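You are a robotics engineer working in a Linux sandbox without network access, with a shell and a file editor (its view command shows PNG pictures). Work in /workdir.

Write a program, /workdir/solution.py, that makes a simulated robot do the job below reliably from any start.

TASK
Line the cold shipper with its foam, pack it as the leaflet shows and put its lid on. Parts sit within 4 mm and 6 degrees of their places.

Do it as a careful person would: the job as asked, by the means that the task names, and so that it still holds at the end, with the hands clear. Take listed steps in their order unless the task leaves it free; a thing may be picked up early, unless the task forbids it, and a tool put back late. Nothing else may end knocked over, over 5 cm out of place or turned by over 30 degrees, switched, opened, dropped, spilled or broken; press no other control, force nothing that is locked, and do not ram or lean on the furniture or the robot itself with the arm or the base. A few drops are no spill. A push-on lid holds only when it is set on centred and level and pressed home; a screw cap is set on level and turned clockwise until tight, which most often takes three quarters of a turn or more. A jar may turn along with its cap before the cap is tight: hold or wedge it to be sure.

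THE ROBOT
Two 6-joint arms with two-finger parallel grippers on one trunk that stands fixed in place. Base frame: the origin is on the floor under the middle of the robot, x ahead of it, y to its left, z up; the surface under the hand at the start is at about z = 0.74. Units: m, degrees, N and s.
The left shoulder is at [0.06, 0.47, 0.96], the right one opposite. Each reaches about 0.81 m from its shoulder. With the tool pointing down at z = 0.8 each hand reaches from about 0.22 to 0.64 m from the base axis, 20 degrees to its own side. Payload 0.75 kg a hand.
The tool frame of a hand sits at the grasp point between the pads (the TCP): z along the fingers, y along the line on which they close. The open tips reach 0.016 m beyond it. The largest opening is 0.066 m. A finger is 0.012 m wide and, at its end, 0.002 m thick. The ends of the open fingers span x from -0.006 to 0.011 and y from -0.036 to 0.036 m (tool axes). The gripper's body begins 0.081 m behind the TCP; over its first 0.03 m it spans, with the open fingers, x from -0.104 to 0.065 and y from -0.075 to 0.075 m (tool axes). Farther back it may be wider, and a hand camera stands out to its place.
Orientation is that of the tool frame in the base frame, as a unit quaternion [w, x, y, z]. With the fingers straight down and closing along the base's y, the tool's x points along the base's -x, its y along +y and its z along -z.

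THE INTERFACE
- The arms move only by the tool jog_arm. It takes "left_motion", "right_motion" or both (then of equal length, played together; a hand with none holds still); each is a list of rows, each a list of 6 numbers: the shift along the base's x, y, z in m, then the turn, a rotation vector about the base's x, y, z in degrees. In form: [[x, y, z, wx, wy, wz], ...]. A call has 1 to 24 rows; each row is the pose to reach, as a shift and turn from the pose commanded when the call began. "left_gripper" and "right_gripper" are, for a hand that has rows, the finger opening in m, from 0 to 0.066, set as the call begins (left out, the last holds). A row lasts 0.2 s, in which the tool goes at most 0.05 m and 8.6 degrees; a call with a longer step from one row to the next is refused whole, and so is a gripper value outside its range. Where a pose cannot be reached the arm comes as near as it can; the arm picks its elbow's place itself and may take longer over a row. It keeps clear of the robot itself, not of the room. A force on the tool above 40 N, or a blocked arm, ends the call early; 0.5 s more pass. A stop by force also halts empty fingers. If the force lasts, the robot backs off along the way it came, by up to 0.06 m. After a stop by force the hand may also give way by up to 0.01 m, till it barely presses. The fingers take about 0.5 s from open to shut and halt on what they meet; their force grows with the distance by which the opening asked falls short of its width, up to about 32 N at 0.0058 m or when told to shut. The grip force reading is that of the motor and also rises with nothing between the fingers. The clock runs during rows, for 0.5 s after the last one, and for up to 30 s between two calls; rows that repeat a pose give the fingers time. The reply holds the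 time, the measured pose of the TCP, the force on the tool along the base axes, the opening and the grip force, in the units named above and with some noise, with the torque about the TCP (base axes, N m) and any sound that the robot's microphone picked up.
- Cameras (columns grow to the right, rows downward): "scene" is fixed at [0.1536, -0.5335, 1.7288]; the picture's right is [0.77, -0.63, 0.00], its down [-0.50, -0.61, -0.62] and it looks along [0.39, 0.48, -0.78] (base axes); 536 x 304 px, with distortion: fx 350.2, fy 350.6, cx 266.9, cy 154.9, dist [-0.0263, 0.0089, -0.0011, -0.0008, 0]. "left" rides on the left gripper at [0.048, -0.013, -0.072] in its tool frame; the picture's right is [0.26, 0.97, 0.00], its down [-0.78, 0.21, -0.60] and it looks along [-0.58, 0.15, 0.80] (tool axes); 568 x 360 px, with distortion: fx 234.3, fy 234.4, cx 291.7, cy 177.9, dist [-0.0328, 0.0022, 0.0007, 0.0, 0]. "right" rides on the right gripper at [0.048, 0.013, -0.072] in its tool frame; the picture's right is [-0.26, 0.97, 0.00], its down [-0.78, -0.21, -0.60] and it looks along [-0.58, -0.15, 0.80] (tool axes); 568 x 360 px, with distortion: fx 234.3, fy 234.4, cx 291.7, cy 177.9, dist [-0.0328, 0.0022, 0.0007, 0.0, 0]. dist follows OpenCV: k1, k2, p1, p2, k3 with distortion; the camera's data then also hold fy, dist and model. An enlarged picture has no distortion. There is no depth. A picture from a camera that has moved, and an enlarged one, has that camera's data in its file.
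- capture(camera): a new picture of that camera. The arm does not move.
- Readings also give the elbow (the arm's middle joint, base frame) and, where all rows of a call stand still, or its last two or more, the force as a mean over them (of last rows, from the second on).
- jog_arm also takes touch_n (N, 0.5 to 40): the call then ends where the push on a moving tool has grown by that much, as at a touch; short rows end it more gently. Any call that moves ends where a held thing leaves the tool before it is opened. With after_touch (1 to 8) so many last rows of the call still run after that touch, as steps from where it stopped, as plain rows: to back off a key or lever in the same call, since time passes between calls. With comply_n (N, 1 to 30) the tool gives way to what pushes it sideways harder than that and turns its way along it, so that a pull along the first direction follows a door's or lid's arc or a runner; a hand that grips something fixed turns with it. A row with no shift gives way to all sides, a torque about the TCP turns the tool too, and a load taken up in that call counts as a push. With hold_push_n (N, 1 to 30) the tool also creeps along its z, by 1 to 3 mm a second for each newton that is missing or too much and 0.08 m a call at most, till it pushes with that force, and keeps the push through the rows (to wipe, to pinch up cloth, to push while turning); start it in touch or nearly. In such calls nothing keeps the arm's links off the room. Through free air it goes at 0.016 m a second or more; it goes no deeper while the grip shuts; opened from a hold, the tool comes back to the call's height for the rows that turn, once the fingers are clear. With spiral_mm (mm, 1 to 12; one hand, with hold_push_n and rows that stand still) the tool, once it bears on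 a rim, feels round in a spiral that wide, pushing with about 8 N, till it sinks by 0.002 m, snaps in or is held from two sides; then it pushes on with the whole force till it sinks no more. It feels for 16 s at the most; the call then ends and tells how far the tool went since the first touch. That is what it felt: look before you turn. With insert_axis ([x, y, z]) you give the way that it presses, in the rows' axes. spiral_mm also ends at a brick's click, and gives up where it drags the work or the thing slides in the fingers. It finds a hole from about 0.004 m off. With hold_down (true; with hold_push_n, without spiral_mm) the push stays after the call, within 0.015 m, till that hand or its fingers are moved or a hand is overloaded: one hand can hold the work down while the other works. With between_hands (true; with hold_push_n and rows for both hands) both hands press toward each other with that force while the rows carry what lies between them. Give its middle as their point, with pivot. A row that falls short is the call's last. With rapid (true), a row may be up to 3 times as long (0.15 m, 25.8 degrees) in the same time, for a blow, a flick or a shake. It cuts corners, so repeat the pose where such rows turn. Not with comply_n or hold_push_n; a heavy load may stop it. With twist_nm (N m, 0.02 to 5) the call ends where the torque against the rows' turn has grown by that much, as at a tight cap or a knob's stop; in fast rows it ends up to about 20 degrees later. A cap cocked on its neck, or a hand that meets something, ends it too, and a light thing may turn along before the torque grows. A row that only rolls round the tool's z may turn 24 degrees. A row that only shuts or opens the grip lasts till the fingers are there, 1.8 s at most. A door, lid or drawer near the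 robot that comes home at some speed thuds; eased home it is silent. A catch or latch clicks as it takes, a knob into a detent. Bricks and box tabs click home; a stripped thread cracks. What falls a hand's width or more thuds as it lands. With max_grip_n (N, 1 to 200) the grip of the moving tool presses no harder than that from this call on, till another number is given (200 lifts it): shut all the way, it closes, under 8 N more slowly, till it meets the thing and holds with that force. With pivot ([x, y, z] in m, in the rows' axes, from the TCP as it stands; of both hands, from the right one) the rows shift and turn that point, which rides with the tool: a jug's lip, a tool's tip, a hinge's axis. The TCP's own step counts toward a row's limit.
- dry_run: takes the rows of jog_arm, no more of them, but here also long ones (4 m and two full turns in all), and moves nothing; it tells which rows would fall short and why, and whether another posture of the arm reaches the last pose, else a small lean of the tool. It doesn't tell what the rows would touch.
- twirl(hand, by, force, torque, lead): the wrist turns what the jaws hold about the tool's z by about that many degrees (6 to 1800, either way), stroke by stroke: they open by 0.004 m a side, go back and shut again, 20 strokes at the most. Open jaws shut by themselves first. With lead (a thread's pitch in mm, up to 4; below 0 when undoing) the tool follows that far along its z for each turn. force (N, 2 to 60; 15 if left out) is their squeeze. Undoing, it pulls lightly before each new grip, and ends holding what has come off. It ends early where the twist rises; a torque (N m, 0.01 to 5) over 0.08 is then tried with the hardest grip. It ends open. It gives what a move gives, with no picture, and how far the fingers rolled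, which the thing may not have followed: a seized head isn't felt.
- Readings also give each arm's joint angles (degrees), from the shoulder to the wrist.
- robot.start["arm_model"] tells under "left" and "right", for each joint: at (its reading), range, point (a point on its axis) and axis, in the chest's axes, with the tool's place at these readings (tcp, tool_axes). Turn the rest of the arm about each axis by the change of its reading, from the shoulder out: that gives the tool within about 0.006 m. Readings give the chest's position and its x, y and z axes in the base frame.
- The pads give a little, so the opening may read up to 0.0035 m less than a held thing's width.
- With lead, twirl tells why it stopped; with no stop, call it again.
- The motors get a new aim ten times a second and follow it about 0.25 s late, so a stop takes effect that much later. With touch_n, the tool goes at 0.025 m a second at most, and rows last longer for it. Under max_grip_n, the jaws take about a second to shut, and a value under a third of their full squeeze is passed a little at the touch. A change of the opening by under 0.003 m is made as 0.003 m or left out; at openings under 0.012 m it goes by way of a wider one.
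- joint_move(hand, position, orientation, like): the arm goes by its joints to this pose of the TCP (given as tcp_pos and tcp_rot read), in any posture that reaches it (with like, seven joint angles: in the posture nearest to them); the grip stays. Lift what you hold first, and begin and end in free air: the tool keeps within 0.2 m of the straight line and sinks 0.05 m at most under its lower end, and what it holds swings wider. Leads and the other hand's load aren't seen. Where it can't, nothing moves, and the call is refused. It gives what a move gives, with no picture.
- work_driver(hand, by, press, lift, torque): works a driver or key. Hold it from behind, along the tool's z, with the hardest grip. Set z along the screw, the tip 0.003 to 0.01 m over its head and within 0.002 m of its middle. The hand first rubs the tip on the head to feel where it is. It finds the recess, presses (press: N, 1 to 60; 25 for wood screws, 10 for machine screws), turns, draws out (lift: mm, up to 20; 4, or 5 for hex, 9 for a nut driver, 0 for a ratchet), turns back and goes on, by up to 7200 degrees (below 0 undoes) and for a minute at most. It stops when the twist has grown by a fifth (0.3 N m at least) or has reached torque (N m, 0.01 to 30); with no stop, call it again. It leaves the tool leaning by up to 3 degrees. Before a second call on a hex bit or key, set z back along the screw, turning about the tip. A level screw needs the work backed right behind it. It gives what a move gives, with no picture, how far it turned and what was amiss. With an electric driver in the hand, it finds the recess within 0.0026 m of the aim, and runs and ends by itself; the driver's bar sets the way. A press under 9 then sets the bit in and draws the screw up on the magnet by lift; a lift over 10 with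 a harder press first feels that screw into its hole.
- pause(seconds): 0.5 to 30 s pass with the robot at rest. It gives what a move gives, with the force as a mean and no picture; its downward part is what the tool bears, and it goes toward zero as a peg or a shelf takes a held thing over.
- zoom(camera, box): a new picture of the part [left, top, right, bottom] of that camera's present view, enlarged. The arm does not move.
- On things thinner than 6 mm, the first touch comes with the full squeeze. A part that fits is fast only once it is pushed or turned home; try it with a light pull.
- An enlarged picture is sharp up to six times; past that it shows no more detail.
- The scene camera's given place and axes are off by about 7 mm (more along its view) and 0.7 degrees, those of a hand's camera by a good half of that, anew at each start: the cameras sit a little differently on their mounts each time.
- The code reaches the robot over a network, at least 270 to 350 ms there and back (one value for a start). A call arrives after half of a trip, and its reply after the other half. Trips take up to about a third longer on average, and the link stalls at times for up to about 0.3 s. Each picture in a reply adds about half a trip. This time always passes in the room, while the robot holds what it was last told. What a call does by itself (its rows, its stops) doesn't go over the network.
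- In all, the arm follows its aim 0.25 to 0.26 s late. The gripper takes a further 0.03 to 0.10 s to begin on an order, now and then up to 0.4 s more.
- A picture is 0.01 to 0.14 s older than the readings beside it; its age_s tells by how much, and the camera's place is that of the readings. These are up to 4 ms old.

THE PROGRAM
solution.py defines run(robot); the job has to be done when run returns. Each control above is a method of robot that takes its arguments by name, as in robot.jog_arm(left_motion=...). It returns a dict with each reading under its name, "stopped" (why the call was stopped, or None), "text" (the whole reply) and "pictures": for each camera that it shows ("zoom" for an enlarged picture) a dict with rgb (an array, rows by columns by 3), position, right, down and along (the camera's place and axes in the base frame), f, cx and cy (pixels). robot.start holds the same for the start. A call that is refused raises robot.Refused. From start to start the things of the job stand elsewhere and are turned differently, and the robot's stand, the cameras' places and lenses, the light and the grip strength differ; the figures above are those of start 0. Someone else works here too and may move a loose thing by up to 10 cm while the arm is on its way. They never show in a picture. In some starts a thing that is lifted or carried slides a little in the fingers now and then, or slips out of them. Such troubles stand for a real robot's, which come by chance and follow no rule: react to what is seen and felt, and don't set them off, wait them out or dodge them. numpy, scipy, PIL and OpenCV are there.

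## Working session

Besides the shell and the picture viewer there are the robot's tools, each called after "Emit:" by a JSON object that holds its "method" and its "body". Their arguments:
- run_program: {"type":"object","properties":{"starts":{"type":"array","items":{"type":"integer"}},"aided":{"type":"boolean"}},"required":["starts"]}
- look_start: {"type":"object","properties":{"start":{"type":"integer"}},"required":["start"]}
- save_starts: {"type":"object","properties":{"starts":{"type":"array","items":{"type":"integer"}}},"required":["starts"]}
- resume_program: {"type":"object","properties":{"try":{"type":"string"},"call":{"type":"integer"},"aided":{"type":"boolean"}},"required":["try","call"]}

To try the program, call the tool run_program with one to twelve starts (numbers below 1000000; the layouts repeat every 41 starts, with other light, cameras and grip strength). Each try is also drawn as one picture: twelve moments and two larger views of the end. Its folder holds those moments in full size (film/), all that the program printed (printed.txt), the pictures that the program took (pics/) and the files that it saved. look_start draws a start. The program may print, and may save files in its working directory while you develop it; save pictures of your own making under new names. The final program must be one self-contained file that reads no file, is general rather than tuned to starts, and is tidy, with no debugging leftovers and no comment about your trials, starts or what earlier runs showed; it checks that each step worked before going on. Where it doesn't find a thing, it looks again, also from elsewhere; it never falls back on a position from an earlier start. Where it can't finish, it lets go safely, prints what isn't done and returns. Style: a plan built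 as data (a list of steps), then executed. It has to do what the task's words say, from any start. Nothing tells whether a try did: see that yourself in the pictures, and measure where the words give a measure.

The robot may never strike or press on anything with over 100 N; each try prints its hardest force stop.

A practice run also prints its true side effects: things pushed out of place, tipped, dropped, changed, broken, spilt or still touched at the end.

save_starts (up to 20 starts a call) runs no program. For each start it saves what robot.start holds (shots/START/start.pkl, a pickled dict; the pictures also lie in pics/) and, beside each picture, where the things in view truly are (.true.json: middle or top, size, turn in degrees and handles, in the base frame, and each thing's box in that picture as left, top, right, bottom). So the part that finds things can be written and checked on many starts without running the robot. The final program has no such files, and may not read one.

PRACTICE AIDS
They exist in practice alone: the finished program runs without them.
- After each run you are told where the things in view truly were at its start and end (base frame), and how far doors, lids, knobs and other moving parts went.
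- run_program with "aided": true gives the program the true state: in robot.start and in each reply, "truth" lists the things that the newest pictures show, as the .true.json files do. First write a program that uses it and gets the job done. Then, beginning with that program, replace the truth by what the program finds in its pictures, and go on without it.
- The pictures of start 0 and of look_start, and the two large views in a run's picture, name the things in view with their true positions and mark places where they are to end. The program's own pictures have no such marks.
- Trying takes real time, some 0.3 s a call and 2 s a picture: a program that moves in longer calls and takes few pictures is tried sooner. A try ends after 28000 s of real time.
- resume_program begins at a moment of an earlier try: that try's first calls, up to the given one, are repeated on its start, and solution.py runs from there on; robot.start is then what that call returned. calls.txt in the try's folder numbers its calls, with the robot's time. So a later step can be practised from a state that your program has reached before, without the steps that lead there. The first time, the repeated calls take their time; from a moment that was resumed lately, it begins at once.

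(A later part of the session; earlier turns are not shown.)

```bash
cd /workdir && cat src/k_choice.py src/d_parts.py src/c_shapes.py
```

```text
# ---------------------------------------------------------------- choosing holds and spots

# `tool` is the hand's pose in the frame of the thing that it holds.
Hold = namedtuple("Hold", "hand grip tool cost")
LEANS = np.array([0, 10, 20, 30, 40, 50, 62, 74]) * DEG
SLACK = {LONG: 0.055, SHORT: 0.055, PAD: 0.05, LID: 0.09}  # reach won by a slanted grip
NEVER = 100.0
RELAY_COST = 3.0
SLIDE_COST = 2.5
ROOM = 26 * MM  # by how much the open fingers are wider than what they take or leave


def holds_of(thing, hands):
    """All ways to hold a thing; the shipper can also be held by the pad in it."""
    members = [member for member in thing.family() if member is thing or member.kind is PAD]
    return [Hold(hand, spot, inv(thing.world()) @ member.world()
                 @ tool_pose(spot.point, heading, lean) @ pose(-PINCH),
                 spot.cost + (lean / (30 * DEG)) ** 2)
            for member, hand in product(members, hands) for spot in member.kind.grips
            for heading, lean in product(spot.headings, LEANS)]


def twins(kind):
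    """The turns that leave a thing looking the same."""
    return np.array([flat(0, 0, turn, 0) for turn in kind.turns])


def strain(holds, poses, lift, slack=0.0):
    """How awkward each hold (first axis) is for its arm, a little above each of some poses."""
    costs, shoulders = [], {hand: hand.shoulder() for hand in {hold.hand for hold in holds}}
    for hold in holds:
        T = poses @ hold.tool
        arm = T[..., :3, 3] - WRIST * T[..., :3, 2] - shoulders[hold.hand] + (0, 0, lift)
        length = np.linalg.norm(arm, axis=-1)
        roll = wrap(np.arctan2(-T[..., 0, 1], T[..., 1, 1]) - np.arctan2(arm[..., 1], arm[..., 0]))
        bend = np.arccos(np.sum(arm * T[..., :3, 2], -1) / length)
        costs.append(excess(length, 0.53, 0.05) + excess(-length, -0.28, 0.04)
                     + excess(np.abs(roll), 50 * DEG, 55 * DEG)
                     + excess(-bend, -45 * DEG, 15 * DEG) + excess(bend, 115 * DEG, 8 * DEG)
                     + NEVER * ((length > REACH - 2 * MM + slack) | (np.abs(roll) > 150 * DEG)))
    return np.array(costs)


def crowding(holds, poses, obstacles, ground=TABLE):
    """How near each hold (first axis) brings the hand to obstacles, given as (kind, pose)."""
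    fingers, body = hand_points(0)
    margin = np.repeat([0, 4 * MM], [len(fingers), len(body)])
    apart = np.sign(fingers) * (0, 0.5, 0)
    own = np.array([apply(hold.tool, np.r_[fingers + apart * min(hold.grip.width + ROOM, OPEN), body])
                    for hold in holds])
    points = np.stack([apply(T, own) for T in poses], 1)
    gap = points[..., 2] - ground
    for kind, T in obstacles:
        local = apply(inv(T), points)
        for solid in kind.solids:
            near = np.all(np.abs(local - solid.centre) < np.ptp(solid.points, axis=0) / 2 + 0.01, -1)
            gap[near] = np.minimum(gap[near], solid.gap(local[near]))
    gap = np.min(gap - margin, -1)
    return excess(-gap, -9 * MM, 4 * MM) + NEVER * (gap < -1 * MM)


class Chooser:
    """Weighs holds, and spots on the bench, by how easy they make the steps that are left."""

    def __init__(self, world):
        self.world = world

    def obstacles(self, without):
        return [(thing.kind, thing.world()) for thing in self.world.things
                if thing.solids and thing not in without]

    def taking(self, thing):
        """Holds on a thing where it is, each turned to its best side, and their costs."""
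        if hand := self.world.holder(thing):
            return [hand.hold], np.zeros(1)
        holds = holds_of(thing, self.world.hands)
        turns = np.eye(4)[None] if thing is self.world.shipper else twins(thing.kind)
        poses, slack = thing.world() @ turns, SLACK.get(thing.kind, 0)
        cost = (strain(holds, poses, 0.015, slack) + [[hold.cost] for hold in holds]
                + crowding(holds, poses, self.obstacles([thing])))
        turned = zip(holds, turns[cost.argmin(1)])
        return [hold._replace(tool=turn @ hold.tool) for hold, turn in turned], cost.min(1)

    @staticmethod
    def placing(step, holds, shippers, slack=0.0):
        """Costs by hold, pose of the shipper and twin, of putting a step's part in."""
        seats = step.seat @ twins(step.kind)
        packed = [(SHIPPER, np.eye(4))] + [(s.kind, s.seat) for s in PLAN[:PLAN.index(step)]]
        return (strain(holds, shippers[:, None] @ seats, step.gates[0, 2] + 0.01, slack)
                + crowding(holds, seats, packed, ground=0)[:, None])

    def ways(self, step, thing, shippers):
        """Costs, by pose of the shipper, of a step done in one go and done by way of the bench."""
        holds, taking = self.taking(thing)
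        placing = self.placing(step, holds, shippers).min(2)
        relay = NEVER if thing.kind in (LONG, SHORT) else RELAY_COST + taking.min()
        return (np.min(placing + taking[:, None], 0),
                np.min(placing + [[hold.cost] for hold in holds], 0) + relay)

    def direct(self, step, thing):
        """The best hold to carry a part to its seat with."""
        holds, taking = self.taking(thing)
        placing = self.placing(step, holds, self.world.shipper.world()[None])
        return holds[np.argmin(taking + placing.min((1, 2)))]

    def seat(self, step, hold):
        """The seat of a step, turned the way that suits a hold best."""
        cost = self.placing(step, [hold], self.world.shipper.world()[None], slack=6 * MM)[0, 0]
        if cost.min() >= NEVER:
            raise Trouble("the shipper is out of reach")
        return step.seat @ twins(step.kind)[cost.argmin()]

    def margins(self, thing, poses):
        """How far a thing at some poses is from the bench's edge, the things and all else."""
        length, width, _ = thing.kind.size / 2
        foot = grid(np.linspace(-length, length, 9), np.linspace(-width, width, 6), [0], [1])
        points = np.moveaxis(poses @ foot.T, -1, -2)
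        return [m.min(-1) for m in self.world.bench.margins(points, self.world.standing(thing))]

    def relay(self, step, thing):
        """A hold and a free spot from where the part can then go in at one go."""
        spots = np.array([flat(*spot) for spot in grid(
            np.arange(0.26, 0.62, 0.015), np.arange(-0.35, 0.5, 0.015),
            np.arange(0, 2 * np.pi / len(thing.kind.turns) - DEG, 30 * DEG))])
        edge, things, clutter = self.margins(thing, spots)
        cost = (excess(-edge, -0.025, 0.02) + excess(-things, -0.06, 0.025)
                + np.minimum(excess(-clutter, -0.04, 0.01), 30))
        free = (edge > -0.15 * thing.kind.size[1]) & (things > 0.015)
        spots, cost = spots[free], cost[free]
        holds, taking = self.taking(thing)
        there = strain(holds, spots[:, None] @ twins(thing.kind), 0.015, slack=-8 * MM)
        onward = self.placing(step, holds, self.world.shipper.world()[None]).min(2)
        cost += np.min(there.min(2) + onward + [[hold.cost] for hold in holds], 0)
        cost += np.linalg.norm((spots - thing.world())[:, :2, 3], axis=1) / 0.3
        cost = there + taking[:, None, None] + cost[:, None]
        best, spot, twin = np.unravel_index(cost.argmin(), cost.shape)
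        if cost.min() >= NEVER:
            raise Trouble(f"there is no way to bring the {thing.name} within reach")
        return holds[best], spots[spot] @ twins(thing.kind)[twin]

    def slide(self, remaining):
        """A hold and a spot to slide the shipper to, or None if that does not pay."""
        shipper = self.world.shipper
        here, steps = shipper.world(), np.arange(-15, 16) * 0.015
        moves = grid(steps, steps, [0], [0], [0], np.arange(-6, 7) * 15 * DEG)
        least = np.minimum(np.ravel(self.margins(shipper, here)) - 2 * MM, (-0.02, 0.012, 0.012))
        for share in 1, 0.25, 0.5, 0.75, 1:
            spots = np.array([moved(here, share * move) for move in moves])
            margins = np.array(self.margins(shipper, spots))
            free = np.all(margins.T >= least, 1)
            moves, spots, (edge, things, clutter) = moves[free], spots[free], margins[:, free]
        ease = sum(np.minimum(*self.ways(*pair, np.r_[spots, [here]])) for pair in remaining)
        cost = (ease[:-1] + SLIDE_COST + np.linalg.norm(moves * np.repeat([10, 1.2], 3), axis=1)
                + excess(-edge, -0.01, 0.015) + excess(-np.minimum(things, clutter), -0.04, 0.015))
        holds, taking = self.taking(shipper)
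        cost = strain(holds, spots, 0.015) + taking[:, None] + cost
        few = np.argsort(cost.min(0))[:12]
        others = self.obstacles(shipper.family())
        cost = cost[:, few] + crowding(holds, spots[few], others)
        best, spot = np.unravel_index(cost.argmin(), cost.shape)
        if cost.min() >= ease[-1] or cost.min() - ease[few[spot]] >= NEVER:
            return None
        return holds[best], spots[few[spot]]


# ---------------------------------------------------------------- the things of the job

# Where the fingers pinch, the headings that the hand may have there, the thickness between the
# fingers, whether the faces are flat, and how much less this hold is liked than the best one.
Grip = namedtuple("Grip", "point headings width plane cost")
ALONG = np.array([0, 180]) * DEG
ACROSS = np.array([90, 270]) * DEG
AROUND = np.arange(0, 360, 15) * DEG


def grip(point, headings, width, plane=True, cost=0.0):
    return Grip(np.array(point) * MM, headings, width * MM, plane, cost)


class Kind:
    """Shape and holds of a thing; x runs along it and the origin is in the middle of its foot."""

    def __init__(self, name, solids, grips=(), turns=ALONG, soft_axis=None, weight=0.1):
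        self.name, self.solids, self.grips = name, solids, grips
        self.turns, self.soft_axis, self.weight = turns, soft_axis, weight
        self.points = np.concatenate([solid.points for solid in solids])
        self.size = _, width, height = np.ptp(self.points, axis=0)
        on_side = pose((0, height / 2, width / 2), rot((90 * DEG, 0, 0)))
        self.rests = [np.eye(4), on_side] if width < height else [np.eye(4)]


def panel(name, length):
    rings = (length - 6, 12, 0), (length, 18, 5), (length, 18, 90), (length - 4, 14, 96)
    return Kind(name, [Solid(FOAM, block(*rings))], [grip((0, 0, 82), ALONG, 18)], soft_axis=1)


RACK_SLOTS = {"near long": (0, 0), "far long": (0, 55), "first short": (64, -55),
              "second short": (-64, -55)}
RACK = Kind("rack", [
    Solid(CARD, block((252, 150.5, 0), (252, 150.5, 15.5)), [
        block((length, 20, 0), (length, 20, 15.5), at=at)
        for length, at in zip((231, 231, 101, 101), RACK_SLOTS.values())])], turns=[0])
SHIPPER = Kind("cold shipper", [
    Solid(CARD, block((237, 145, 0), (237, 145, 82)), [block((231, 139, 4), (231, 139, 82))])],
    [grip((0, side * 71, 60), ALONG, 3) for side in (-1, 1)]
    + [grip((side * 117, 0, 60), ACROSS, 3, cost=0.5) for side in (-1, 1)])
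PAD = Kind("foam floor pad", [
    Solid(FOAM, block((223, 131, 0), (229, 137, 5), (229, 137, 12))),
    Solid(TRAY, block((192.5, 100.5, 12), (192.5, 100.5, 21)),
          [drum((56, 12), (56, 21), at=(side * 36, 0)) for side in (-1, 1)]
          + [block((24, 86, 12), (24, 86, 21), at=(side * 80, 0)) for side in (-1, 1)]),
    Solid(FOAM, block((11.5, 71.5, 21), (11.5, 71.5, 86), (7.5, 67.5, 88)))],
    [grip((0, 0, 64), ACROSS, 12)], soft_axis=0)
LONG = panel("long foam panel", 229)
SHORT = panel("short foam panel", 99)
BRICK = Kind("ice brick", [
    Solid(ICE, block((79, 17, 0), (84, 22, 4), (84, 22, 68), (73, 16.5, 74.5), corner=4)),
    Solid(FOAM, drum((17.2, 74.5), (17.2, 89), sides=16))],
    [grip((0, 0, 56), ALONG, 22), grip((0, 0, 84.5), AROUND, 17, False, 1.0)], weight=1.5)
JAR = Kind("pesto jar", [
    Solid(PESTO, drum((48, 0), (54, 4), (54, 69))), Solid(CAP, drum((54, 69), (54, 82)))],
    [grip((0, 0, 68), [0], 54, False)], turns=AROUND, weight=2.5)
LID = Kind("shipper lid", [
    Solid(CARD, block((239, 147, 0), (239, 147, 32))),
    Solid(FOAM, block((99, 15.6, 45.6), (99, 15.6, 54.5), (96, 12.6, 56))),
    *(Solid(FOAM, block((8.6, 14, 32), (8.6, 14, 45.6), at=(side * 44.6, 0))) for side in (-1, 1))],
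    [grip((0, 0, 46), ALONG, 16)], weight=0.5)

# The hand, in the tool frame: where it pinches, its body, its camera and a finger's sections.
PINCH = np.array([2, 0, 8]) * MM
GRIPPER = [Solid(ROBOT, block((70, 170, -150), (70, 170, -85)), exact=False),
           Solid(ROBOT, block((70, 60, -130), (70, 60, -80), at=(-70, 0)), exact=False),
           Solid(ROBOT, block((40, 70, -120), (40, 70, -64), at=(50, 0)), exact=False)]
FINGER_TIP = (16, 0.8, 10.8, 1.6), (-20, -5.2, 19.9, 11.6)
FINGER_ROOT = (-20, -3, 20, 14), (-33, -4, 31, 24), (-50, -6, 31, 27), (-80, -9, 22, 30)


def finger(side):
    return [Solid(ROBOT, MM * np.array([(x, side * y, z) for z, *xs, thick in sections
                                        for x in xs for y in (0.4, thick)]), exact=exact)
            for sections, exact in ((FINGER_TIP, True), (FINGER_ROOT, False))]

# ---------------------------------------------------------------- shapes

BENCH, CARD, FOAM, TRAY, ICE, CAP, PESTO, ROBOT, UNKNOWN = range(9)


def block(*rings, at=(0, 0), corner=0):
    """Corners of stacked rectangles, each (length, width, height above the foot) in mm."""
    arc = np.linspace(0, np.pi / 2, 4 if corner else 1)
    return MM * np.array([
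        (at[0] + sx * (length / 2 - corner + corner * np.cos(a)),
         at[1] + sy * (width / 2 - corner + corner * np.sin(a)), z)
        for length, width, z in rings for sx in (-1, 1) for sy in (-1, 1) for a in arc])


def drum(*rings, at=(0, 0), sides=24):
    """Points on stacked circles, each (diameter, height above the foot) in mm."""
    return MM * np.array([
        (at[0] + diameter / 2 * np.cos(a), at[1] + diameter / 2 * np.sin(a), z)
        for diameter, z in rings for a in np.arange(sides) * 2 * np.pi / sides])


class Convex:
    """Planes and edges of the hull of some points."""

    def __init__(self, points):
        hull, self.points = ConvexHull(points), points
        _, first = np.unique(np.round(hull.equations, 5) + 0.0, axis=0, return_index=True)
        self.planes = hull.equations[first]
        normals, ends, faces = hull.equations[:, :3], [], []
        for i, neighbours in enumerate(hull.neighbors):
            for k, j in enumerate(neighbours):
                if i < j and normals[i] @ normals[j] < 0.9999:
                    ends.append(points[np.delete(hull.simplices[i], k)])
                    faces.append(normals[[i, j]])
        self.ends, self.faces = np.array(ends), np.array(faces)
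        self.sharp = np.sum(self.faces[:, 0] * self.faces[:, 1], 1) < np.cos(36 * DEG)

    def cross(self, eye, rays):
        """Where rays enter and leave, and through which planes."""
        speed = rays @ self.planes[:, :3].T
        speed[np.abs(speed) < 1e-12] = 1e-12
        t = -(self.planes[:, :3] @ eye + self.planes[:, 3]) / speed
        entering, leaving = np.where(speed < 0, t, -np.inf), np.where(speed > 0, t, np.inf)
        return entering.max(1), leaving.min(1), entering.argmax(1), leaving.argmin(1)

    def gap(self, points):
        return np.max(points @ self.planes[:, :3].T + self.planes[:, 3], -1)

    def edges(self, eye, hollow=False):
        facing = np.einsum("ijk,ik->ij", self.faces, eye - self.ends[:, 0]) > 0
        outline = facing[:, 0] != facing[:, 1]
        return self.ends[self.sharp if hollow else outline | self.sharp & facing[:, 0]]


class Solid:
    """A convex piece of one material, less some convex hollows."""

    def __init__(self, material, points, hollows=(), exact=True):
        self.material, self.points, self.exact = material, points, exact
        self.body = Convex(points)
        self.hollows = [Convex(hollow) for hollow in hollows]
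        self.centre = (points.min(0) + points.max(0)) / 2
        self.radius = np.linalg.norm(points - self.centre, axis=1).max()

    def hit(self, eye, rays):
        """How far along the rays this solid is met, and the surface normals there."""
        t, out, face, _ = self.body.cross(eye, rays)
        normal = self.body.planes[face, :3]
        for hollow in self.hollows:
            first, last, _, face = hollow.cross(eye, rays)
            inside = (first < t + 1e-7) & (last > t)
            t = np.where(inside, last, t)
            normal[inside] = -hollow.planes[face[inside], :3]
        return np.where((t > 0) & (t < out - 1e-7), t, np.inf), normal

    def gap(self, points):
        """Roughly how far points lie outside this solid."""
        return np.max([self.body.gap(points), *(-h.gap(points) for h in self.hollows)], 0)

    def edges(self, eye):
        return np.concatenate([self.body.edges(eye), *(h.edges(eye, True) for h in self.hollows)])
```

```bash
cd /workdir && cat src/f_belief.py src/e_picture.py
```

```text
# ---------------------------------------------------------------- where everything is

def spread(shift, turn, squash=0.0):
    """Standard deviations of a frame's pose, from millimetres and degrees."""
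    return np.r_[np.ones(3) * shift * MM, np.ones(3) * turn * DEG, squash]


def on_bench(shift, turn):
    return spread((shift, shift, 0), (0, 0, turn))


def adjoint(T):
    """Maps a small motion in T's own axes to a twist in the base frame."""
    R = T[:3, :3]
    return np.block([[R, np.cross(T[:3, 3], R.T).T], [np.zeros((3, 3)), R]])


class Frame:
    """Something with an uncertain pose that rides on another frame, or on none."""

    def __init__(self, belief, name, local, doubt, parent=None, solids=(), soft_axis=1):
        self.belief, self.name, self.local, self.parent = belief, name, local, parent
        self.solids, self.soft_axis, self.squash = list(solids), soft_axis, 0.0
        self.slot = belief.extend(doubt)
        belief.frames.append(self)
        self.number = len(belief.frames)

    def base(self):
        return self.parent.world() if self.parent else np.eye(4)

    def base_twists(self):
        return self.parent.twists() if self.parent else np.zeros((6, len(self.belief.trial)))

    def world(self):
        step = self.belief.trial[self.slot]
        return self.base() @ self.local @ pose(step[:3], rot(step[3:6]))

    def shape(self):
        """The pose together with the squash that foam takes in a grip."""
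        scale = np.ones(4)
        scale[self.soft_axis] += self.squash + self.belief.trial[self.slot][6]
        return self.world() * scale

    def twists(self):
        """How each number of the belief's state moves this frame."""
        G = self.base_twists()
        G[:, self.slot][:, :6] += adjoint(self.world())
        return G

    def absorb(self, trial):
        step = trial[self.slot]
        self.local = self.local @ pose(step[:3], rot(step[3:6]))
        self.squash = round(np.clip(self.squash + step[6], -0.7, 0), 4)

    def blur(self, doubt, about=np.eye(4)):
        """Add doubt, along and about the axes of a pose that is given in this frame."""
        root = np.diag(doubt)
        root[:6] = adjoint(about) @ root[:6]
        self.belief.cov[self.slot, self.slot] += root @ root.T

    def forget(self, keep):
        self.belief.cov[self.slot] *= keep
        self.belief.cov[:, self.slot] *= keep

    def put(self, local, doubt, parent=None, about=np.eye(4)):
        self.local, self.parent, self.squash = local, parent, 0.0
        self.forget(0)
        self.blur(doubt, about)


class Thing(Frame):
    """A thing of the job. It has no solids for as long as its whereabouts are unknown."""

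    def __init__(self, belief, name, kind):
        super().__init__(belief, name, np.eye(4), spread(0, 0), soft_axis=kind.soft_axis or 0)
        self.kind = kind

    def family(self):
        """This thing and all that sits in it."""
        return [self] + [member for frame in self.belief.frames if frame.parent is self
                         for member in frame.family()]

    def show(self, known=True):
        for member in self.family():
            member.solids = member.kind.solids if known else []

    def points(self):
        return np.concatenate([apply(m.world(), m.kind.points) for m in self.family()])

    def middle(self):
        points = self.points()
        return (points.min(0) + points.max(0)) / 2

    def level(self):
        """A level pose at the middle of this thing, in its own frame."""
        return inv(self.world()) @ pose(self.middle())

    def radius(self):
        return np.linalg.norm(self.points() - self.middle(), axis=1).max()


class Tool(Frame):
    """The true pose of a hand: the arm stands a little askew and its joints are offset."""

    WOBBLE = spread(0.9, 0.3)

    def __init__(self, belief, arm):
        stand = Frame(belief, arm.hand + " stand", pose(arm.shoulder), spread(3, (0.9, 0.6, 0)))
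        super().__init__(belief, arm.hand + " hand", np.eye(4), self.WOBBLE, stand, GRIPPER)
        self.arm, self.q, self.offsets = arm, arm.q, np.zeros(6)
        self.offset_slot = belief.extend(np.array([1.2, 1.5, 1.5, 2.5, 2.5, 2.5]) * DEG)
        self.posture = self.links = None

    def chain(self):
        q = self.q + self.offsets + self.belief.trial[self.offset_slot]
        if not np.array_equal(q, self.posture):
            self.posture, self.links = q, self.arm.chain(q)
        return self.links

    def stand(self):
        return self.parent.world() @ pose(-self.arm.shoulder)

    def base(self):
        return self.stand() @ self.chain()[0]

    def base_twists(self):
        _, points, axes = self.chain()
        G = self.parent.twists()
        G[:, self.offset_slot] = adjoint(self.stand()) @ np.c_[np.cross(points, axes), axes].T
        return G

    def balls(self, q=None):
        """Centres of balls that together stand for the arm, as it is or at other readings."""
        T, points, _ = self.chain() if q is None else self.arm.chain(q + self.offsets)
        knots = np.array([points[1] - (0, 0, 0.1), *points[[1, 2, 4]], apply(T, (0, 0, -0.13))])
        return np.linspace(knots[:-1], knots[1:], 7).reshape(-1, 3)

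    def sweep(self, q):
        """Points that the arm and its hand pass on the way to other readings."""
        return np.concatenate([np.r_[self.balls(via), [self.at(via)[:3, 3]]]
                               for via in np.linspace(self.q, q, 4)])

    def absorb(self, trial):
        super().absorb(trial)
        self.offsets += trial[self.offset_slot]

    def follow(self):
        """Take over the arm's new reading; what was learnt locally fades with the way."""
        keep = np.exp(-np.linalg.norm(self.arm.q - self.q) / (60 * DEG))
        self.q = self.arm.q
        self.local = moved(np.eye(4), keep * between(np.eye(4), self.local))
        self.forget(keep)
        self.blur(self.WOBBLE * np.sqrt(1 - keep ** 2))

    def at(self, q):
        return self.stand() @ self.arm.fk(q + self.offsets) @ self.local

    def solve(self, T, near=None):
        """The joint readings at which the hand is truly at T, or None."""
        near = None if near is None else near + self.offsets
        true = self.arm.ik(inv(self.stand()) @ T @ inv(self.local), near)
        if true is None or not self.arm.allows(true - self.offsets):
            return None
        return true - self.offsets


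class Belief:
    """A Kalman filter over the poses of things, hands and cameras."""

    def __init__(self):
        self.frames, self.cov, self.trial = [], np.zeros((0, 0)), np.zeros(0)

    def extend(self, doubt):
        old = len(self.trial)
        self.cov = np.pad(self.cov, (0, len(doubt)))
        self.cov[old:, old:] = np.diag(np.square(doubt))
        self.trial = np.zeros(len(self.cov))
        return slice(old, len(self.cov))

    def commit(self, cov):
        for frame in self.frames:
            frame.absorb(self.trial)
        self.cov, self.trial = cov, np.zeros(len(cov))

    def cast(self, eye, rays, frames=None):
        """Distance, material, surface normal and owner of what each ray meets first.

        The owner is a frame's number counted from 1, 0 for the room and -1 for a rough shape."""
        depth = np.where(rays[:, 2] < -1e-6, (TABLE - eye[2]) / np.minimum(rays[:, 2], -1e-6), 99)
        material = np.where(depth < 99, BENCH, UNKNOWN)
        normal, owner = np.tile([0.0, 0, 1], (len(rays), 1)), np.zeros(len(rays), int)
        length = np.linalg.norm(rays, axis=1)
        for frame in self.frames if frames is None else frames:
            if not frame.solids:
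                continue
            back = np.linalg.inv(frame.shape())
            local_eye, local_rays = apply(back, eye), rays @ back[:3, :3].T
            directions = unit(local_rays)
            for solid in frame.solids:
                to = solid.centre - local_eye
                near = np.flatnonzero(to @ to - (directions @ to) ** 2 < solid.radius ** 2)
                if len(near):
                    t, facing = solid.hit(local_eye, local_rays[near])
                    first = t < depth[near]
                    met = near[first]
                    depth[met], owner[met] = t[first], frame.number if solid.exact else -1
                    material[met], normal[met] = solid.material, unit(facing[first] @ back[:3, :3])
            if isinstance(frame, Tool):
                to = frame.balls() - eye
                along = rays @ to.T / length[:, None]
                through = (np.sum(to * to, 1) - along ** 2 < ARM_RADIUS ** 2) & (along > ARM_RADIUS)
                t = np.where(through, along, np.inf).min(1) / length
                met = t < depth
                depth[met], material[met], owner[met] = t[met], ROBOT, -1
        return depth, material, normal, owner

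# ---------------------------------------------------------------- pictures

# Mean and spread of log(red/green), log(blue/green) and log(brightness), and how well such a
# colour suits each material. Greys are shared: shaded foam looks like the robot.
COLOURS = [
    ((-0.08, -0.24, 4.9), (0.07, 0.07, 0.4), {BENCH: 1}),
    ((-0.18, -0.28, 4.4), (0.10, 0.09, 0.45), {BENCH: 1}),
    ((0.28, -0.45, 5.3), (0.08, 0.14, 0.3), {CARD: 1}),
    ((0.45, -0.62, 4.6), (0.12, 0.20, 0.5), {CARD: 1}),
    ((0.26, -0.26, 4.8), (0.06, 0.08, 0.3), {CARD: 1, FOAM: 0.3, TRAY: 0.3}),
    ((0.07, -0.05, 5.3), (0.05, 0.06, 0.3), {FOAM: 1, TRAY: 1, PESTO: 0.4}),
    ((-0.10, 0.14, 5.2), (0.06, 0.07, 0.3), {FOAM: 1, TRAY: 1, ICE: 0.4}),
    ((0.14, -0.09, 4.7), (0.05, 0.06, 0.3), {FOAM: 0.9, TRAY: 1, CARD: 0.3, ROBOT: 0.2}),
    ((0.11, -0.05, 3.7), (0.09, 0.09, 0.4), {ROBOT: 1, TRAY: 0.7, FOAM: 0.45}),
    ((-0.85, 0.42, 5.1), (0.30, 0.15, 0.5), {ICE: 1}),
    ((-0.40, 0.20, 5.4), (0.17, 0.08, 0.3), {ICE: 1}),
    ((-0.65, -0.75, 4.7), (0.18, 0.18, 0.45), {CAP: 1}),
    ((-0.37, -0.52, 5.0), (0.10, 0.11, 0.4), {CAP: 1}),
    ((0.00, -1.15, 4.3), (0.10, 0.40, 0.5), {PESTO: 1}),
]
ALBEDO = np.array([0.3, 0.5, 0.9, 0.45, 0.4, 0.3, 0.15, 0.05, 0.3])


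class Picture:
    """A picture, the frame of its camera, and how likely each pixel shows each material."""

    def __init__(self, data, camera):
        self.camera = camera
        self.f = np.array([data["f"], data.get("fy", data["f"])])
        self.centre = np.array([data["cx"], data["cy"]])
        self.dist = data.get("dist", np.zeros(5))
        self.rgb = cv2.GaussianBlur(np.asarray(data["rgb"], np.float32), (0, 0), 0.6)
        self.size = np.array(self.rgb.shape[1::-1])
        self.chance = self.classify()

    def features(self):
        red, green, blue = cv2.split(np.log(self.rgb + 10))
        return np.dstack([red - green, blue - green, np.maximum(np.maximum(red, green), blue)])

    def classify(self):
        features = self.features()
        density, suits = [], np.zeros((len(COLOURS), UNKNOWN + 1), np.float32)
        for row, (mean, width, materials) in zip(suits, COLOURS):
            off = (features - np.float32(mean)) / np.float32(width)
            far = np.einsum("ijk,ijk->ij", off, off)
            density.append((1 + far / 8) ** -5.5 / np.float32(np.prod(width) ** 0.5))
            row[list(materials)] = list(materials.values())
        density = np.dstack(density)
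        return density @ suits / (density.sum(2, keepdims=True) + np.float32(1e-4))

    def pixels(self, plane):
        """Pixel places of points given on the plane at unit depth."""
        k1, k2, p1, p2, k3 = self.dist
        x, y = plane[..., 0], plane[..., 1]
        r2 = np.minimum(x * x + y * y, 4)
        gain = 1 + r2 * (k1 + r2 * (k2 + r2 * k3))
        bent = np.stack([x * gain + 2 * p1 * x * y + p2 * (r2 + 2 * x * x),
                         y * gain + 2 * p2 * x * y + p1 * (r2 + 2 * y * y)], -1)
        return bent * self.f + self.centre

    def project(self, points):
        local = apply(inv(self.camera.world()), points)
        return self.pixels(np.clip(local[..., :2] / np.maximum(local[..., 2:], 1e-4), -9, 9))

    def rays(self, pixels):
        """Base-frame directions, of unit depth, through some pixels."""
        plane = (pixels - self.centre) / self.f
        for _ in range(4):
            plane += (pixels - self.pixels(plane)) / self.f
        return np.c_[plane, np.ones(len(plane))] @ self.camera.world()[:3, :3].T

    def contains(self, pixels, margin=1):
        return np.all((pixels >= margin) & (pixels <= self.size - 1 - margin), -1)

    def colours(self, pixels):
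        return cv2.remap(self.rgb, pixels.astype(np.float32), None, cv2.INTER_LINEAR,
                         borderMode=cv2.BORDER_REPLICATE)

    def chances(self, pixels, material, strictness=2):
        index = np.clip(np.rint(pixels), 0, self.size - 1).astype(int)
        return self.chance[index[..., 1], index[..., 0], material] ** strictness
```

```bash
cd /workdir && cat src/g_track.py src/h_search.py; cat dev.py; cat lg.sh
```

```text
# ---------------------------------------------------------------- fitting shapes to edges

class Outline:
    """Points on the edges of some frames that a picture should show."""

    def __init__(self, belief, frames, picture):
        self.picture = picture
        camera = picture.camera.world()
        eye, R, f = camera[:3, 3], camera[:3, :3], picture.f[0]
        points, along, owner = self.sample(frames, eye, f)
        local, along = (points - eye) @ R, along @ R
        depth = np.maximum(local[:, 2], 1e-3)
        plane = local[:, :2] / depth[:, None]
        tangent = along[:, :2] - plane * along[:, 2:]
        seen = (depth > 0.02) & picture.contains(picture.pixels(np.clip(plane, -9, 9)), 4)
        seen = np.flatnonzero(seen & (np.linalg.norm(tangent, axis=1) > 0.15))
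        across = unit(tangent) @ [[0, 1], [-1, 0]]

        steps = np.array([-2.2, -0.2, 0, 0.2, 2.2])[:, None, None] / f
        rays = np.insert((plane[seen] + steps * across[seen]).reshape(-1, 2), 2, 1, axis=1)
        reach, material, normal, met = (
            a.reshape(5, len(seen), *a.shape[1:]) for a in belief.cast(eye, rays @ R.T))
        clear = (np.maximum(reach[1], reach[3]) > depth[seen] - 1.5 * MM) & (met.min(0) >= 0)
        clear &= (reach[2] > depth[seen] - 0.5 * MM) | (met[2] == 0)
        clear &= (material[0] == material[1]) & (material[3] == material[4])
        bold = material[1] != material[3]
        alone = np.minimum(np.sum(normal[0] * normal[1], 1), np.sum(normal[3] * normal[4], 1)) > 0.9
        fold = (np.sum(normal[1] * normal[3], 1) < 0.6) | (np.abs(reach[1] - reach[3]) > 0.02)
        chosen = clear & (bold | alone & fold & (material[1] != ROBOT))
        keep = seen[chosen]

        self.points, self.owner = points[keep], owner[keep]
        self.plane, self.across, self.bold = plane[keep], across[keep], bold[chosen]
        self.scale = f / depth[keep]
        self.sides = material[[1, 3]][:, chosen]
        self.behind = reach[[1, 3]][:, chosen] > depth[keep] + 4 * MM
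        light = np.log(ALBEDO[material] * (1.6 + normal[..., 2]))
        self.brighter = (light[3] - light[1])[chosen]

        pull = np.c_[self.across, -np.sum(self.across * self.plane, 1)] @ R.T * self.scale[:, None]
        wrench = np.c_[pull, np.cross(self.points, pull)]
        self.pull = pull
        self.jacobian = -wrench @ picture.camera.twists()
        for k, frame in enumerate(frames):
            mine = self.owner == k
            self.jacobian[mine] += wrench[mine] @ frame.twists()
            own = apply(np.linalg.inv(frame.shape()), self.points[mine])[:, frame.soft_axis]
            self.jacobian[mine, frame.slot.stop - 1] += own * (
                pull[mine] @ frame.world()[:3, frame.soft_axis])

    @staticmethod
    def sample(frames, eye, f):
        """Points every few pixels along the edges, their directions and their frames."""
        ends, owner = [], []
        for k, frame in enumerate(frames):
            shape = frame.shape()
            local_eye = apply(np.linalg.inv(shape), eye)
            for solid in frame.solids:
                if solid.exact:
                    ends.append(apply(shape, solid.edges(local_eye)))
                    owner += [k] * len(ends[-1])
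        ends = np.concatenate(ends)
        away = np.linalg.norm(ends - eye, axis=2)
        span = f * np.linalg.norm(np.diff(unit(ends - eye), axis=1)[:, 0], axis=1)
        counts = (span / np.clip(span.sum() / 500, 2.5, 8) + 0.6).astype(int)
        edge = np.repeat(np.arange(len(ends)), counts)
        share = (np.arange(len(edge)) - (np.cumsum(counts) - counts)[edge] + 0.5) / counts[edge]
        share = share * away[edge, 0] / (share * away[edge, 0] + (1 - share) * away[edge, 1])
        way = ends[edge, 1] - ends[edge, 0]
        return ends[edge, 0] + share[:, None] * way, unit(way), np.array(owner)[edge]

    def evidence(self, reach):
        """How much like its edge each step across looks, and where exactly that edge lies."""
        picture, steps = self.picture, np.arange(-reach - 3, reach + 4)
        across = self.across[:, None] / picture.f[0]
        line = self.plane[:, None] + steps[:, None] * across
        lines = [picture.pixels(line + k * across @ [[0, 1], [-1, 0]]) for k in (-1.5, 0, 1.5)]
        colour = np.mean([picture.colours(pixels) for pixels in lines], 0)
        change = (colour[:, 2:] - colour[:, :-2]) / 2
        slope = np.linalg.norm(change, axis=2)
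        before, here, after = slope[:, 1:-3], slope[:, 2:-2], slope[:, 3:-1]
        place = steps[3:-3] + np.clip(
            0.5 * (after - before) / np.maximum(2 * here - before - after, 1e-6), -0.5, 0.5)
        level = 2.5 + 0.025 * colour[:, 3:-3].mean(2)
        score = (here >= before) * (here > after) * here ** 2 / (here ** 2 + level ** 2)
        score *= 0.75 + 0.25 * np.minimum(here / (6 * level), 1)

        parts = [slice(0, -6), slice(6, None)], [slice(1, -5), slice(5, -1)]
        chance = [np.mean([picture.chances(pixels, side[:, None], 1) for pixels in lines], 0)
                  for side in self.sides]
        for k in (0, 1):
            fits = np.maximum(*(chance[k][:, part[k]] for part in parts))
            other = np.minimum(*(chance[1 - k][:, part[k]] for part in parts))
            vague = np.isin(self.sides[k], (BENCH, UNKNOWN, PESTO)) | self.behind[k] & self.bold
            fits = np.maximum(fits, vague[:, None] * 0.7 * (1 - other))
            score *= 0.08 + 0.92 * np.minimum(1.6 * fits, 1)
        grey = np.isin(self.sides, (FOAM, TRAY)).all(0) | ~self.bold
        wrong = change[:, 2:-2].sum(2) * self.brighter[:, None] < 0
        score[wrong & (grey & (np.abs(self.brighter) > 0.25))[:, None]] *= 0.3
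        return score * picture.contains(lines[1][:, 3:-3]), place


def align(A, origin, score, place, weight, guesses, widths):
    """Slide each guess to the edges near it, ever more narrowly; return the best one."""
    reach, rows = score.shape[1] // 2, np.arange(len(A))
    for width in widths:
        bell = np.exp(-0.5 * (np.arange(-int(3 * width) - 1, int(3 * width) + 2) / width) ** 2)
        mass = ndimage.convolve1d(score, bell, axis=1, mode="constant")
        sharp = ndimage.convolve1d(score ** 2, bell, axis=1, mode="constant")
        aim = ndimage.convolve1d(score ** 2 * place, bell, axis=1, mode="constant") / (sharp + 1e-9)
        mass[:, [0, -1]] = 0
        worth = np.log(0.15 + np.minimum(mass, 1))

        def cells(guesses):
            return np.clip(np.rint(guesses @ A.T - origin) + reach, 0, 2 * reach).astype(int)

        def best(guesses, count):
            merit = 2 * worth[rows, cells(guesses)] @ weight - 0.5 * np.sum(guesses ** 2, 1)
            return guesses[np.argsort(-merit)[:count]]

        guesses = best(guesses, 40)
        for _ in range(4):
            cell = cells(guesses)
            trust = weight * mass[rows, cell] / (mass[rows, cell] + 0.25) * 4 / max(width, 1)
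            information = (trust[:, None] * A.T) @ A + np.eye(A.shape[1])
            pull = (trust * (aim[rows, cell] + origin)) @ A
            guesses = np.linalg.solve(information, pull[..., None])[..., 0]
    return best(guesses, 1)[0]


class Fit:
    """The best match of some frames' edges to pictures, within what the belief allows."""

    def __init__(self, belief, frames, pictures, within=0.025):
        self.belief, self.frames = belief, frames
        self.quality = self.support = self.surprise = self.weakest = 0.0
        values, vectors = np.linalg.eigh(belief.cov)
        self.root = vectors * np.sqrt(np.maximum(values, 0))
        for turn in range(7):
            self.outlines = [Outline(belief, frames, picture) for picture in pictures]
            self.outlines = [o for o in self.outlines if len(o.points) >= 8]
            if not self.outlines:
                self.quality = self.support = 0.0
                break
            if self.improve(0 if turn else within) < (0.7 if turn else 0.3):
                break
        self.trial, belief.trial = belief.trial, np.zeros(len(belief.trial))

    def gather(self, name):
        return np.concatenate([getattr(outline, name) for outline in self.outlines])

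    def improve(self, within):
        """One round of matching; returns how far it moved the edges, in pixels."""
        H, scale = self.gather("jacobian"), self.gather("scale")
        U, sizes, Vt = np.linalg.svd(H @ self.root, full_matrices=False)
        rank = max(1, int(np.sum(sizes > 0.02)))
        A, self.basis = U[:, :rank] * sizes[:rank], self.root @ Vt[:rank].T
        origin = H @ self.belief.trial
        step = np.minimum(1, max(2, within * np.median(scale)) * np.sqrt(len(A)) / sizes[:rank])
        doubt = np.percentile(np.linalg.norm(A * step, axis=1), 90)
        reach = int(np.clip(3 * doubt + 5, 7, 90 if within else 12))
        score, place = (np.concatenate(a) for a in zip(*(o.evidence(reach) for o in self.outlines)))
        share = np.concatenate([np.where(o.bold, 1, 0.5) * min(0.5, 50 / len(o.bold))
                                for o in self.outlines])

        guess = np.linalg.lstsq(A, origin, rcond=None)[0][None]
        count = int(np.clip(60 * doubt ** 2, 200, 4000)) if within else 60
        others = guess + step * np.random.default_rng(0).normal(size=(count, rank))
        widths = [w for w in (12, 6, 3) if w <= reach / 4] + [1.6, 0.9]
        found = align(A, origin, score, place, share, np.r_[guess, others], widths)

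        noise = 0.45 ** 2 + (0.3 * MM * scale) ** 2
        for _ in range(4):
            miss = place - (A @ found - origin)[:, None]
            match = score * np.exp(-0.5 * miss ** 2 / (0.8 + 2 * noise[:, None]))
            self.match = match.max(1)
            aim = place[np.arange(len(A)), match.argmax(1)]
            trust = share * self.match / (self.match + 0.2) / noise
            self.information = (trust * A.T) @ A + np.eye(rank)
            found = np.linalg.solve(self.information, (trust * (aim + origin)) @ A)
        self.belief.trial = self.basis @ found

        share = share * np.where(self.gather("bold"), 1, 0.3)
        matched = share * np.minimum(self.match / 0.5, 1)
        self.support, self.surprise = matched.sum(), np.linalg.norm(found)
        self.quality = self.support / share.sum() - 0.03 * max(self.surprise - 5, 0)
        facing = (unit(self.gather("pull")[:, :2]) @ [np.cos(AROUND), np.sin(AROUND)]) ** 4
        self.weakest = np.min((matched @ facing + 0.5) / (share @ facing + 0.5))
        return np.percentile(np.abs(A @ found - origin), 90)

    def good(self, quality=0.55):
        """Most edges were found, and so were the edges of every direction."""
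        return self.quality > quality and self.weakest > quality - 0.2 and self.support > 6

    def accept(self):
        gain = np.eye(len(self.information)) - np.linalg.inv(self.information)
        self.belief.trial = self.trial
        self.belief.commit(self.belief.cov - self.basis @ gain @ self.basis.T)



# ---------------------------------------------------------------- searching by colour

def sketch(thing, eye, among=None, count=28):
    """Points on a thing and just beside it, their materials, and weights of opposite signs."""
    to = thing.middle() - eye
    steps = np.linspace(-1.1, 1.1, count) * thing.radius()
    rays = to + grid(steps, steps) @ np.linalg.svd(to[None])[2][1:]
    depth, material, _, owner = thing.belief.cast(eye, rays, among)
    inside = np.isin(owner, [member.number for member in thing.family()])
    away, nearest = ndimage.distance_transform_edt(~inside.reshape(count, count), None, True, True)
    nearest = np.ravel_multi_index(nearest, (count, count), "clip").ravel()
    beside = (owner == 0) & (away.ravel() < 2.1)
    points, material = eye + depth[nearest, None] * rays, material[nearest]
    share = inside / np.sqrt(np.bincount(material, inside)[material] + 1)
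    weight = share / max(share.sum(), 1e-9) - 0.7 * beside / max(beside.sum(), 20)
    used = inside | beside
    return points[used], material[used], weight[used]


def likeness(thing, picture):
    """How well the colours of a picture bear out a thing where it is believed to be."""
    points, material, weight = sketch(thing, picture.camera.world()[:3, 3])
    pixels = picture.project(points)
    weight = weight * picture.contains(pixels)
    return picture.chances(pixels, material) @ weight / max(weight[weight > 0].sum(), 1e-9)


def likely_poses(thing, picture, region, rest, heading, count=12):
    """The bench poses in a region at which a picture best shows the colours of a thing."""
    eye = picture.camera.world()[:3, 3]
    cell = 0.3 * (eye[2] - TABLE)
    steps = np.arange(-cell / 2, cell / 2, thing.radius() / 11)
    shifts = grid(steps, steps, [0])
    period = 2 * np.pi / len(thing.kind.turns) if rest[2, 2] > 0.9 else 2 * np.pi
    thing.local = rest
    height = TABLE + thing.middle()[2]
    materials = list({solid.material for member in thing.family() for solid in member.solids})
    found = [np.zeros((0, 4))]
    for x, y in grid(*(np.arange(low, high, cell) + cell / 2 for low, high in region)):
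        anchors = picture.project(np.r_[[(0, 0, 0)], shifts] + (x, y, height))
        around = anchors[1:, None, None] + grid([-3, 0, 3], [-3, 0, 3])[:, None]
        seen = picture.contains(anchors[1:]) & (picture.chances(around, materials).max((1, 2)) > 0.6)
        for yaw in heading + np.arange(-period / 2, period / 2 - DEG, 15 * DEG) if seen.any() else ():
            thing.local = flat(x, y, yaw) @ rest
            points, material, weight = sketch(thing, eye, thing.family())
            pixels = picture.project(points) + (anchors[1:][seen] - anchors[0])[:, None]
            chances = np.where(picture.contains(pixels), picture.chances(pixels, material), 0.3)
            found.append(np.c_[chances @ weight, shifts[seen] + (x, y, yaw)])
    found, poses = np.concatenate(found), []
    while len(poses) < count and len(found := found[found[:, 0] > 0.25]):
        _, x, y, yaw = found[found[:, 0].argmax()]
        poses.append(flat(x, y, yaw) @ rest)
        found = found[(np.hypot(*(found[:, 1:3] - (x, y)).T) > 0.3 * thing.radius())
                      | (np.abs(wrap(found[:, 3] - yaw, period)) > 20 * DEG)]
    return poses


class Bench:
    """Where the bench top is, and where other things than those of the job stand on it."""

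    CELL = 0.008
    AXES = np.arange(0.1, 1.0, CELL), np.arange(-0.72, 0.72, CELL)

    def __init__(self):
        self.cells = grid(*self.AXES, [TABLE])
        self.bare, self.covered = np.zeros([2] + [len(axis) for axis in self.AXES])

    def add(self, picture, all_known):
        eye, pixels = picture.camera.world()[:3, 3], picture.project(self.cells)
        seen = np.flatnonzero(picture.contains(pixels))
        seen = seen[picture.camera.belief.cast(eye, self.cells[seen] - eye)[3] == 0]
        bare, dark = (picture.chances(pixels[seen], material) for material in (BENCH, ROBOT))
        self.bare.flat[seen] = np.maximum(self.bare.flat[seen], bare)
        self.covered.flat[seen] += all_known * (1 - bare - dark)

    def index(self, points):
        return (points[..., :2] - self.cells[0, :2]) / self.CELL

    def hull(self, points):
        corners = cv2.convexHull(np.rint(16 * self.index(points)[:, ::-1]).astype(np.int32))
        return cv2.fillConvexPoly(np.zeros(self.bare.shape, np.uint8), corners, 1, shift=4) > 0

    def distance(self, mask, points):
        """How far points lie outside the cells of a mask; below zero inside it."""
        signed = ndimage.distance_transform_edt(~mask) - ndimage.distance_transform_edt(mask)
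        signed = self.CELL * (signed - np.sign(signed) / 2)
        return ndimage.map_coordinates(signed, np.moveaxis(self.index(points), -1, 0), order=1,
                                       mode="nearest")

    def margins(self, points, things):
        """How far points are from the bench's edge, from the things, and from anything else."""
        bare = ndimage.binary_opening(self.bare > 0.6, iterations=2)
        labels, _ = ndimage.label(bare)
        bare &= np.bincount(labels.ravel())[labels] > 100
        taken = np.any([self.hull(thing.points()) for thing in things], 0)
        top = self.hull(self.cells[(bare | taken).ravel()])
        clutter = top & (self.covered > 0.6) & (self.bare < 0.2)
        clutter = ndimage.binary_opening(clutter, iterations=2)
        clutter[0] = True
        return [self.distance(mask, points) for mask in (~top, taken, clutter)]
# ---- dev instrumentation
import time,pickle,os,traceback
np.set_printoptions(suppress=True,linewidth=200)
class DEV: truth={}; log=open('log.txt','w',buffering=1); n=0; calls=0; world=None; t0=time.time(); moves=[]; clock=0
def LOG(*a): print('[%d %.0f]'%(DEV.calls,DEV.clock),*a,file=DEV.log)
TN={'cold shipper':SHIPPER,'foam floor pad':PAD,'long foam panel':LONG,'short foam panel':SHORT,'ice brick':BRICK,'frozen pesto jar':JAR,'shipper lid':LID}
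U6=np.repeat([MM,DEG],3)
def F(v,n=1): return '('+' '.join('%.*f'%(n,x) for x in np.ravel(v))+')'
def terr(th):
    if not isinstance(th,Thing): return ''
    c=apply(th.world(),(0,0,th.kind.size[2]/2)); ts=[t for t in DEV.truth if TN.get(t['name']) is th.kind and 'centre' in t]
    if not ts: return ''
    t=min(ts,key=lambda t:np.linalg.norm(c-t['centre']))
    return 'err%s yaw %.1f tilt %.1f/%s'%(F((c-t['centre'])/MM),wrap(yaw_of(th.world())-(t['yaw']+90*(th.kind is BRICK))*DEG,2*np.pi/len(th.kind.turns))/DEG*(th.kind is not JAR),np.arccos(min(1,th.world()[2,2]))/DEG,t.get('tilt'))
class Spy:
    def __init__(s,r): s.r=r; s.start=r.start; s.Refused=r.Refused
    def __getattr__(s,n):
        def f(**kw):
            r=getattr(s.r,n)(**kw); DEV.calls+=1; DEV.clock=r.get('clock',DEV.clock)
            if r.get('truth') and r.get('pictures'): DEV.truth=r['truth']
            ex=[l for l in r['text'].split('\n') if l and not l.startswith(('stops so far','left_','right_','chest','clock','left joints','right joints'))]
            if ex and n not in('capture','zoom') and not ex[0].startswith('The arm went'): LOG('TEXT',n,ex)
            return r
        return f
def patch(cls,name):
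    def deco(f):
        old=getattr(cls,name); setattr(cls,name,lambda self,*a,**k:f(old,self,*a,**k))
    return deco
os.makedirs('v',exist_ok=True)
@patch(Picture,'__init__')
def _(old,self,data,camera):
    old(self,data,camera); self.id=DEV.n; DEV.n+=1; self.data=data; self.over=np.array(data['rgb'],np.uint8)
    cv2.imwrite('v/%03d.jpg'%self.id,self.over[...,::-1])
@patch(Fit,'__init__')
def _(old,self,belief,frames,pictures,**k):
    old(self,belief,frames,pictures,**k)
    if frames[0].name=='finger' and self.good() or not self.support: return
    belief.trial=self.trial; e=terr(frames[0]); belief.trial=np.zeros(len(self.trial))
    LOG('  fit',frames[0].name,['%s%d'%(p.camera.name[0],p.id) for p in pictures],'q%.2f w%.2f s%.0f z%.1f'%(self.quality,self.weakest,self.support,self.surprise),'' if self.good() else 'BAD','d'+F(self.trial[frames[0].slot][:6]/U6),'sq%.2f'%(frames[0].squash+self.trial[frames[0].slot][6]) if frames[0].squash else '',e)
    if not self.good(0.7) and self.support>0 and os.path.exists('/workdir/DUMP'):
        pickle.dump((belief,frames,[(p.data,p.camera) for p in pictures],k),open('v/f%03d_%s.pkl'%(pictures[0].id,frames[0].name.replace(' ','_')),'wb'))
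    j=0
    for o in self.outlines:
        m=self.match[j:j+len(o.points)]; j+=len(m); p=o.picture
        for u,mm,b in zip(p.pixels(o.plane),m,o.bold): cv2.circle(p.over,tuple(int(v) for v in u*16),12,((255,255,0) if b else (0,255,255)) if mm>0.25 else (255,0,0),-1,cv2.LINE_AA,4)
        cv2.imwrite('v/%03d.jpg'%p.id,p.over[...,::-1])
@patch(Hand,'glide')
def _(old,self,T,*a,**k):
    q0=self.arm.q; p0=self.tool.world(); m=old(self,T,*a,**k)
    LOG(' glide',self.name[0],F(T[:3,3]/MM,0),'by',F((T-p0)[:3,3]/MM,0),'miss',F(m/U6),'F',F(self.reply[self.name+'_wrist_force'],0),'w%.1f'%(self.arm.width/MM))
    DEV.moves.append((self.name,q0,self.joints(T),self.arm.ik(self.arm.command,self.arm.q),self.arm.q,k.get('free',True),self.load and self.load.name,self.reply[self.name+'_wrist_force']+self.reply[self.name+'_wrist_torque']))
    return m
@patch(World,'search')
def _(old,self,thing,picture,*a,**k):
    r=old(self,thing,picture,*a,**k); LOG('search',thing.name,picture.id,*((F(r[0][:2,3],3),'%.0f'%(yaw_of(r[0])/DEG)) if r else ('none',))); return r
@patch(World,'__init__')
def _(old,self,r): DEV.world=self; old(self,r)
def rel(world,th):
    """estimated and true pose of a thing in the shipper's frame"""
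    B=world.shipper.world(); L=inv(B)@th.world()@pose((0,0,th.kind.size[2]/2)); c=(B@L)[:3,3]
    b=[t for t in DEV.truth if t['name']=='cold shipper' and 'centre' in t]; ts=[t for t in DEV.truth if TN.get(t['name']) is th.kind and 'centre' in t]
    s='est'+F(L[:3,3]/MM)+' yaw %.1f tilt %.1f'%(wrap(yaw_of(L),np.pi/2)/DEG,np.arccos(min(1,L[2,2]))/DEG)
    if b and ts:
        b=b[0]; t=min(ts,key=lambda t:np.linalg.norm(c-t['centre'])); y=yaw_of(B)+wrap(b['yaw']*DEG-yaw_of(B),np.pi)
        s+=' true'+F(apply(inv(flat(*b['centre'][:2],y)),t['centre'])/MM)+' yaw %.0f tilt %s'%(wrap(t['yaw']-b['yaw'],90),t.get('tilt'))
    return s
@patch(Job,'check_load')
def _(old,self,hand,*p):
    r=old(self,hand,*p); LOG('REL',rel(self.world,hand.load)); return r
@patch(Job,'release')
def _(old,self,hand,host=None):
    th=hand.load; r=old(self,hand,host)
    if host: LOG('PLACED',th.name,rel(self.world,th))
    return r
@patch(Job,'grasp')
def _(old,self,thing,hold):
    T=thing.world()@hold.tool
    LOG('GRASP',thing.name,hold.hand.name,F(T[:3,3],3),'head %.0f lean %.0f w%.0f'%(np.arctan2(-T[0,1],T[1,1])/DEG,np.arccos(-T[2,2])/DEG,hold.grip.width/MM)); return old(self,thing,hold)
DEV.colours=[]
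@patch(World,'pictures')
def _(old,self,*a):
    DEV.pending=old(self,*a); return DEV.pending
DEV.pending=[]
@patch(Hand,'jog')
def _(old,self,*a,**k):
    for p in DEV.pending:
        px=np.random.uniform(8,p.size-9,(1500,2)); eye=p.camera.world()[:3,3]
        R=[p.camera.belief.cast(eye,p.rays(px+d)) for d in ((0,0),(5,0),(-5,0),(0,5),(0,-5))]
        ok=np.all([(r[1]==R[0][1])&(r[3]==R[0][3]) for r in R],0)&(R[0][3]>=0)
        P=eye+R[0][0][:,None]*p.rays(px); ok&=(R[0][3]>0)|(np.linalg.norm(P-DEV.world.shipper.middle(),axis=1)<0.22)&(P[:,0]>0.36)&(P[:,0]<0.6)
        f=p.features()[px[:,1].astype(int),px[:,0].astype(int)]
        DEV.colours.append((p.id,p.camera.name,R[0][1][ok].astype(np.int8),f[ok].astype(np.float16)))
    DEV.pending=[]
    return old(self,*a,**k)
@patch(Hand,'push')
def _(old,self,f,*a):
    T=self.tool.world(); old(self,f,*a); LOG(' push',f,a and a[0][0],F(between(T,self.tool.world())/U6),'F',F(self.reply[self.name+'_wrist_force'],0),'weight %.1f'%self.lag.weights[-1])
_print=print
def print(*a,**k):
    _print(*a,**k)
    if 'file' not in k: LOG('PRINT',*a)
_run=globals().get('run')
def run(robot):
    try: _run(Spy(robot))
    except Exception: print(*[l for l in traceback.format_exc().split('\n') if l[:4]!='    ' and not l.endswith((' _','<lambda>'))][-6:])
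    pickle.dump(DEV.colours,open('colours.pkl','wb')); pickle.dump(DEV.moves,open('moves.pkl','wb'))
    print('calls',DEV.calls,'pics',DEV.n,'clock %.0f real %.0f cpu %.0f'%(DEV.clock,time.time()-DEV.t0,time.process_time()))
#!/bin/bash
# lg.sh RUN START FROM TO [grep -v pattern]
awk -F'[][ ]' -v a=$3 -v b=$4 '$2>=a && $2<=b' /workdir/runs/$1_start$2/log.txt | grep -v -E "${5:-ZZZZ}" | sed -E 's/  +/ /g; s/cold shipper/box/; s/ foam panel//; s/-0\.0([ )])/0\1/g; s/([ (])0\.0([ )])/\10\2/g; s/^\[([0-9]+) [0-9]+\]/\1/'"; s/'//g" | cut -c1-160
```

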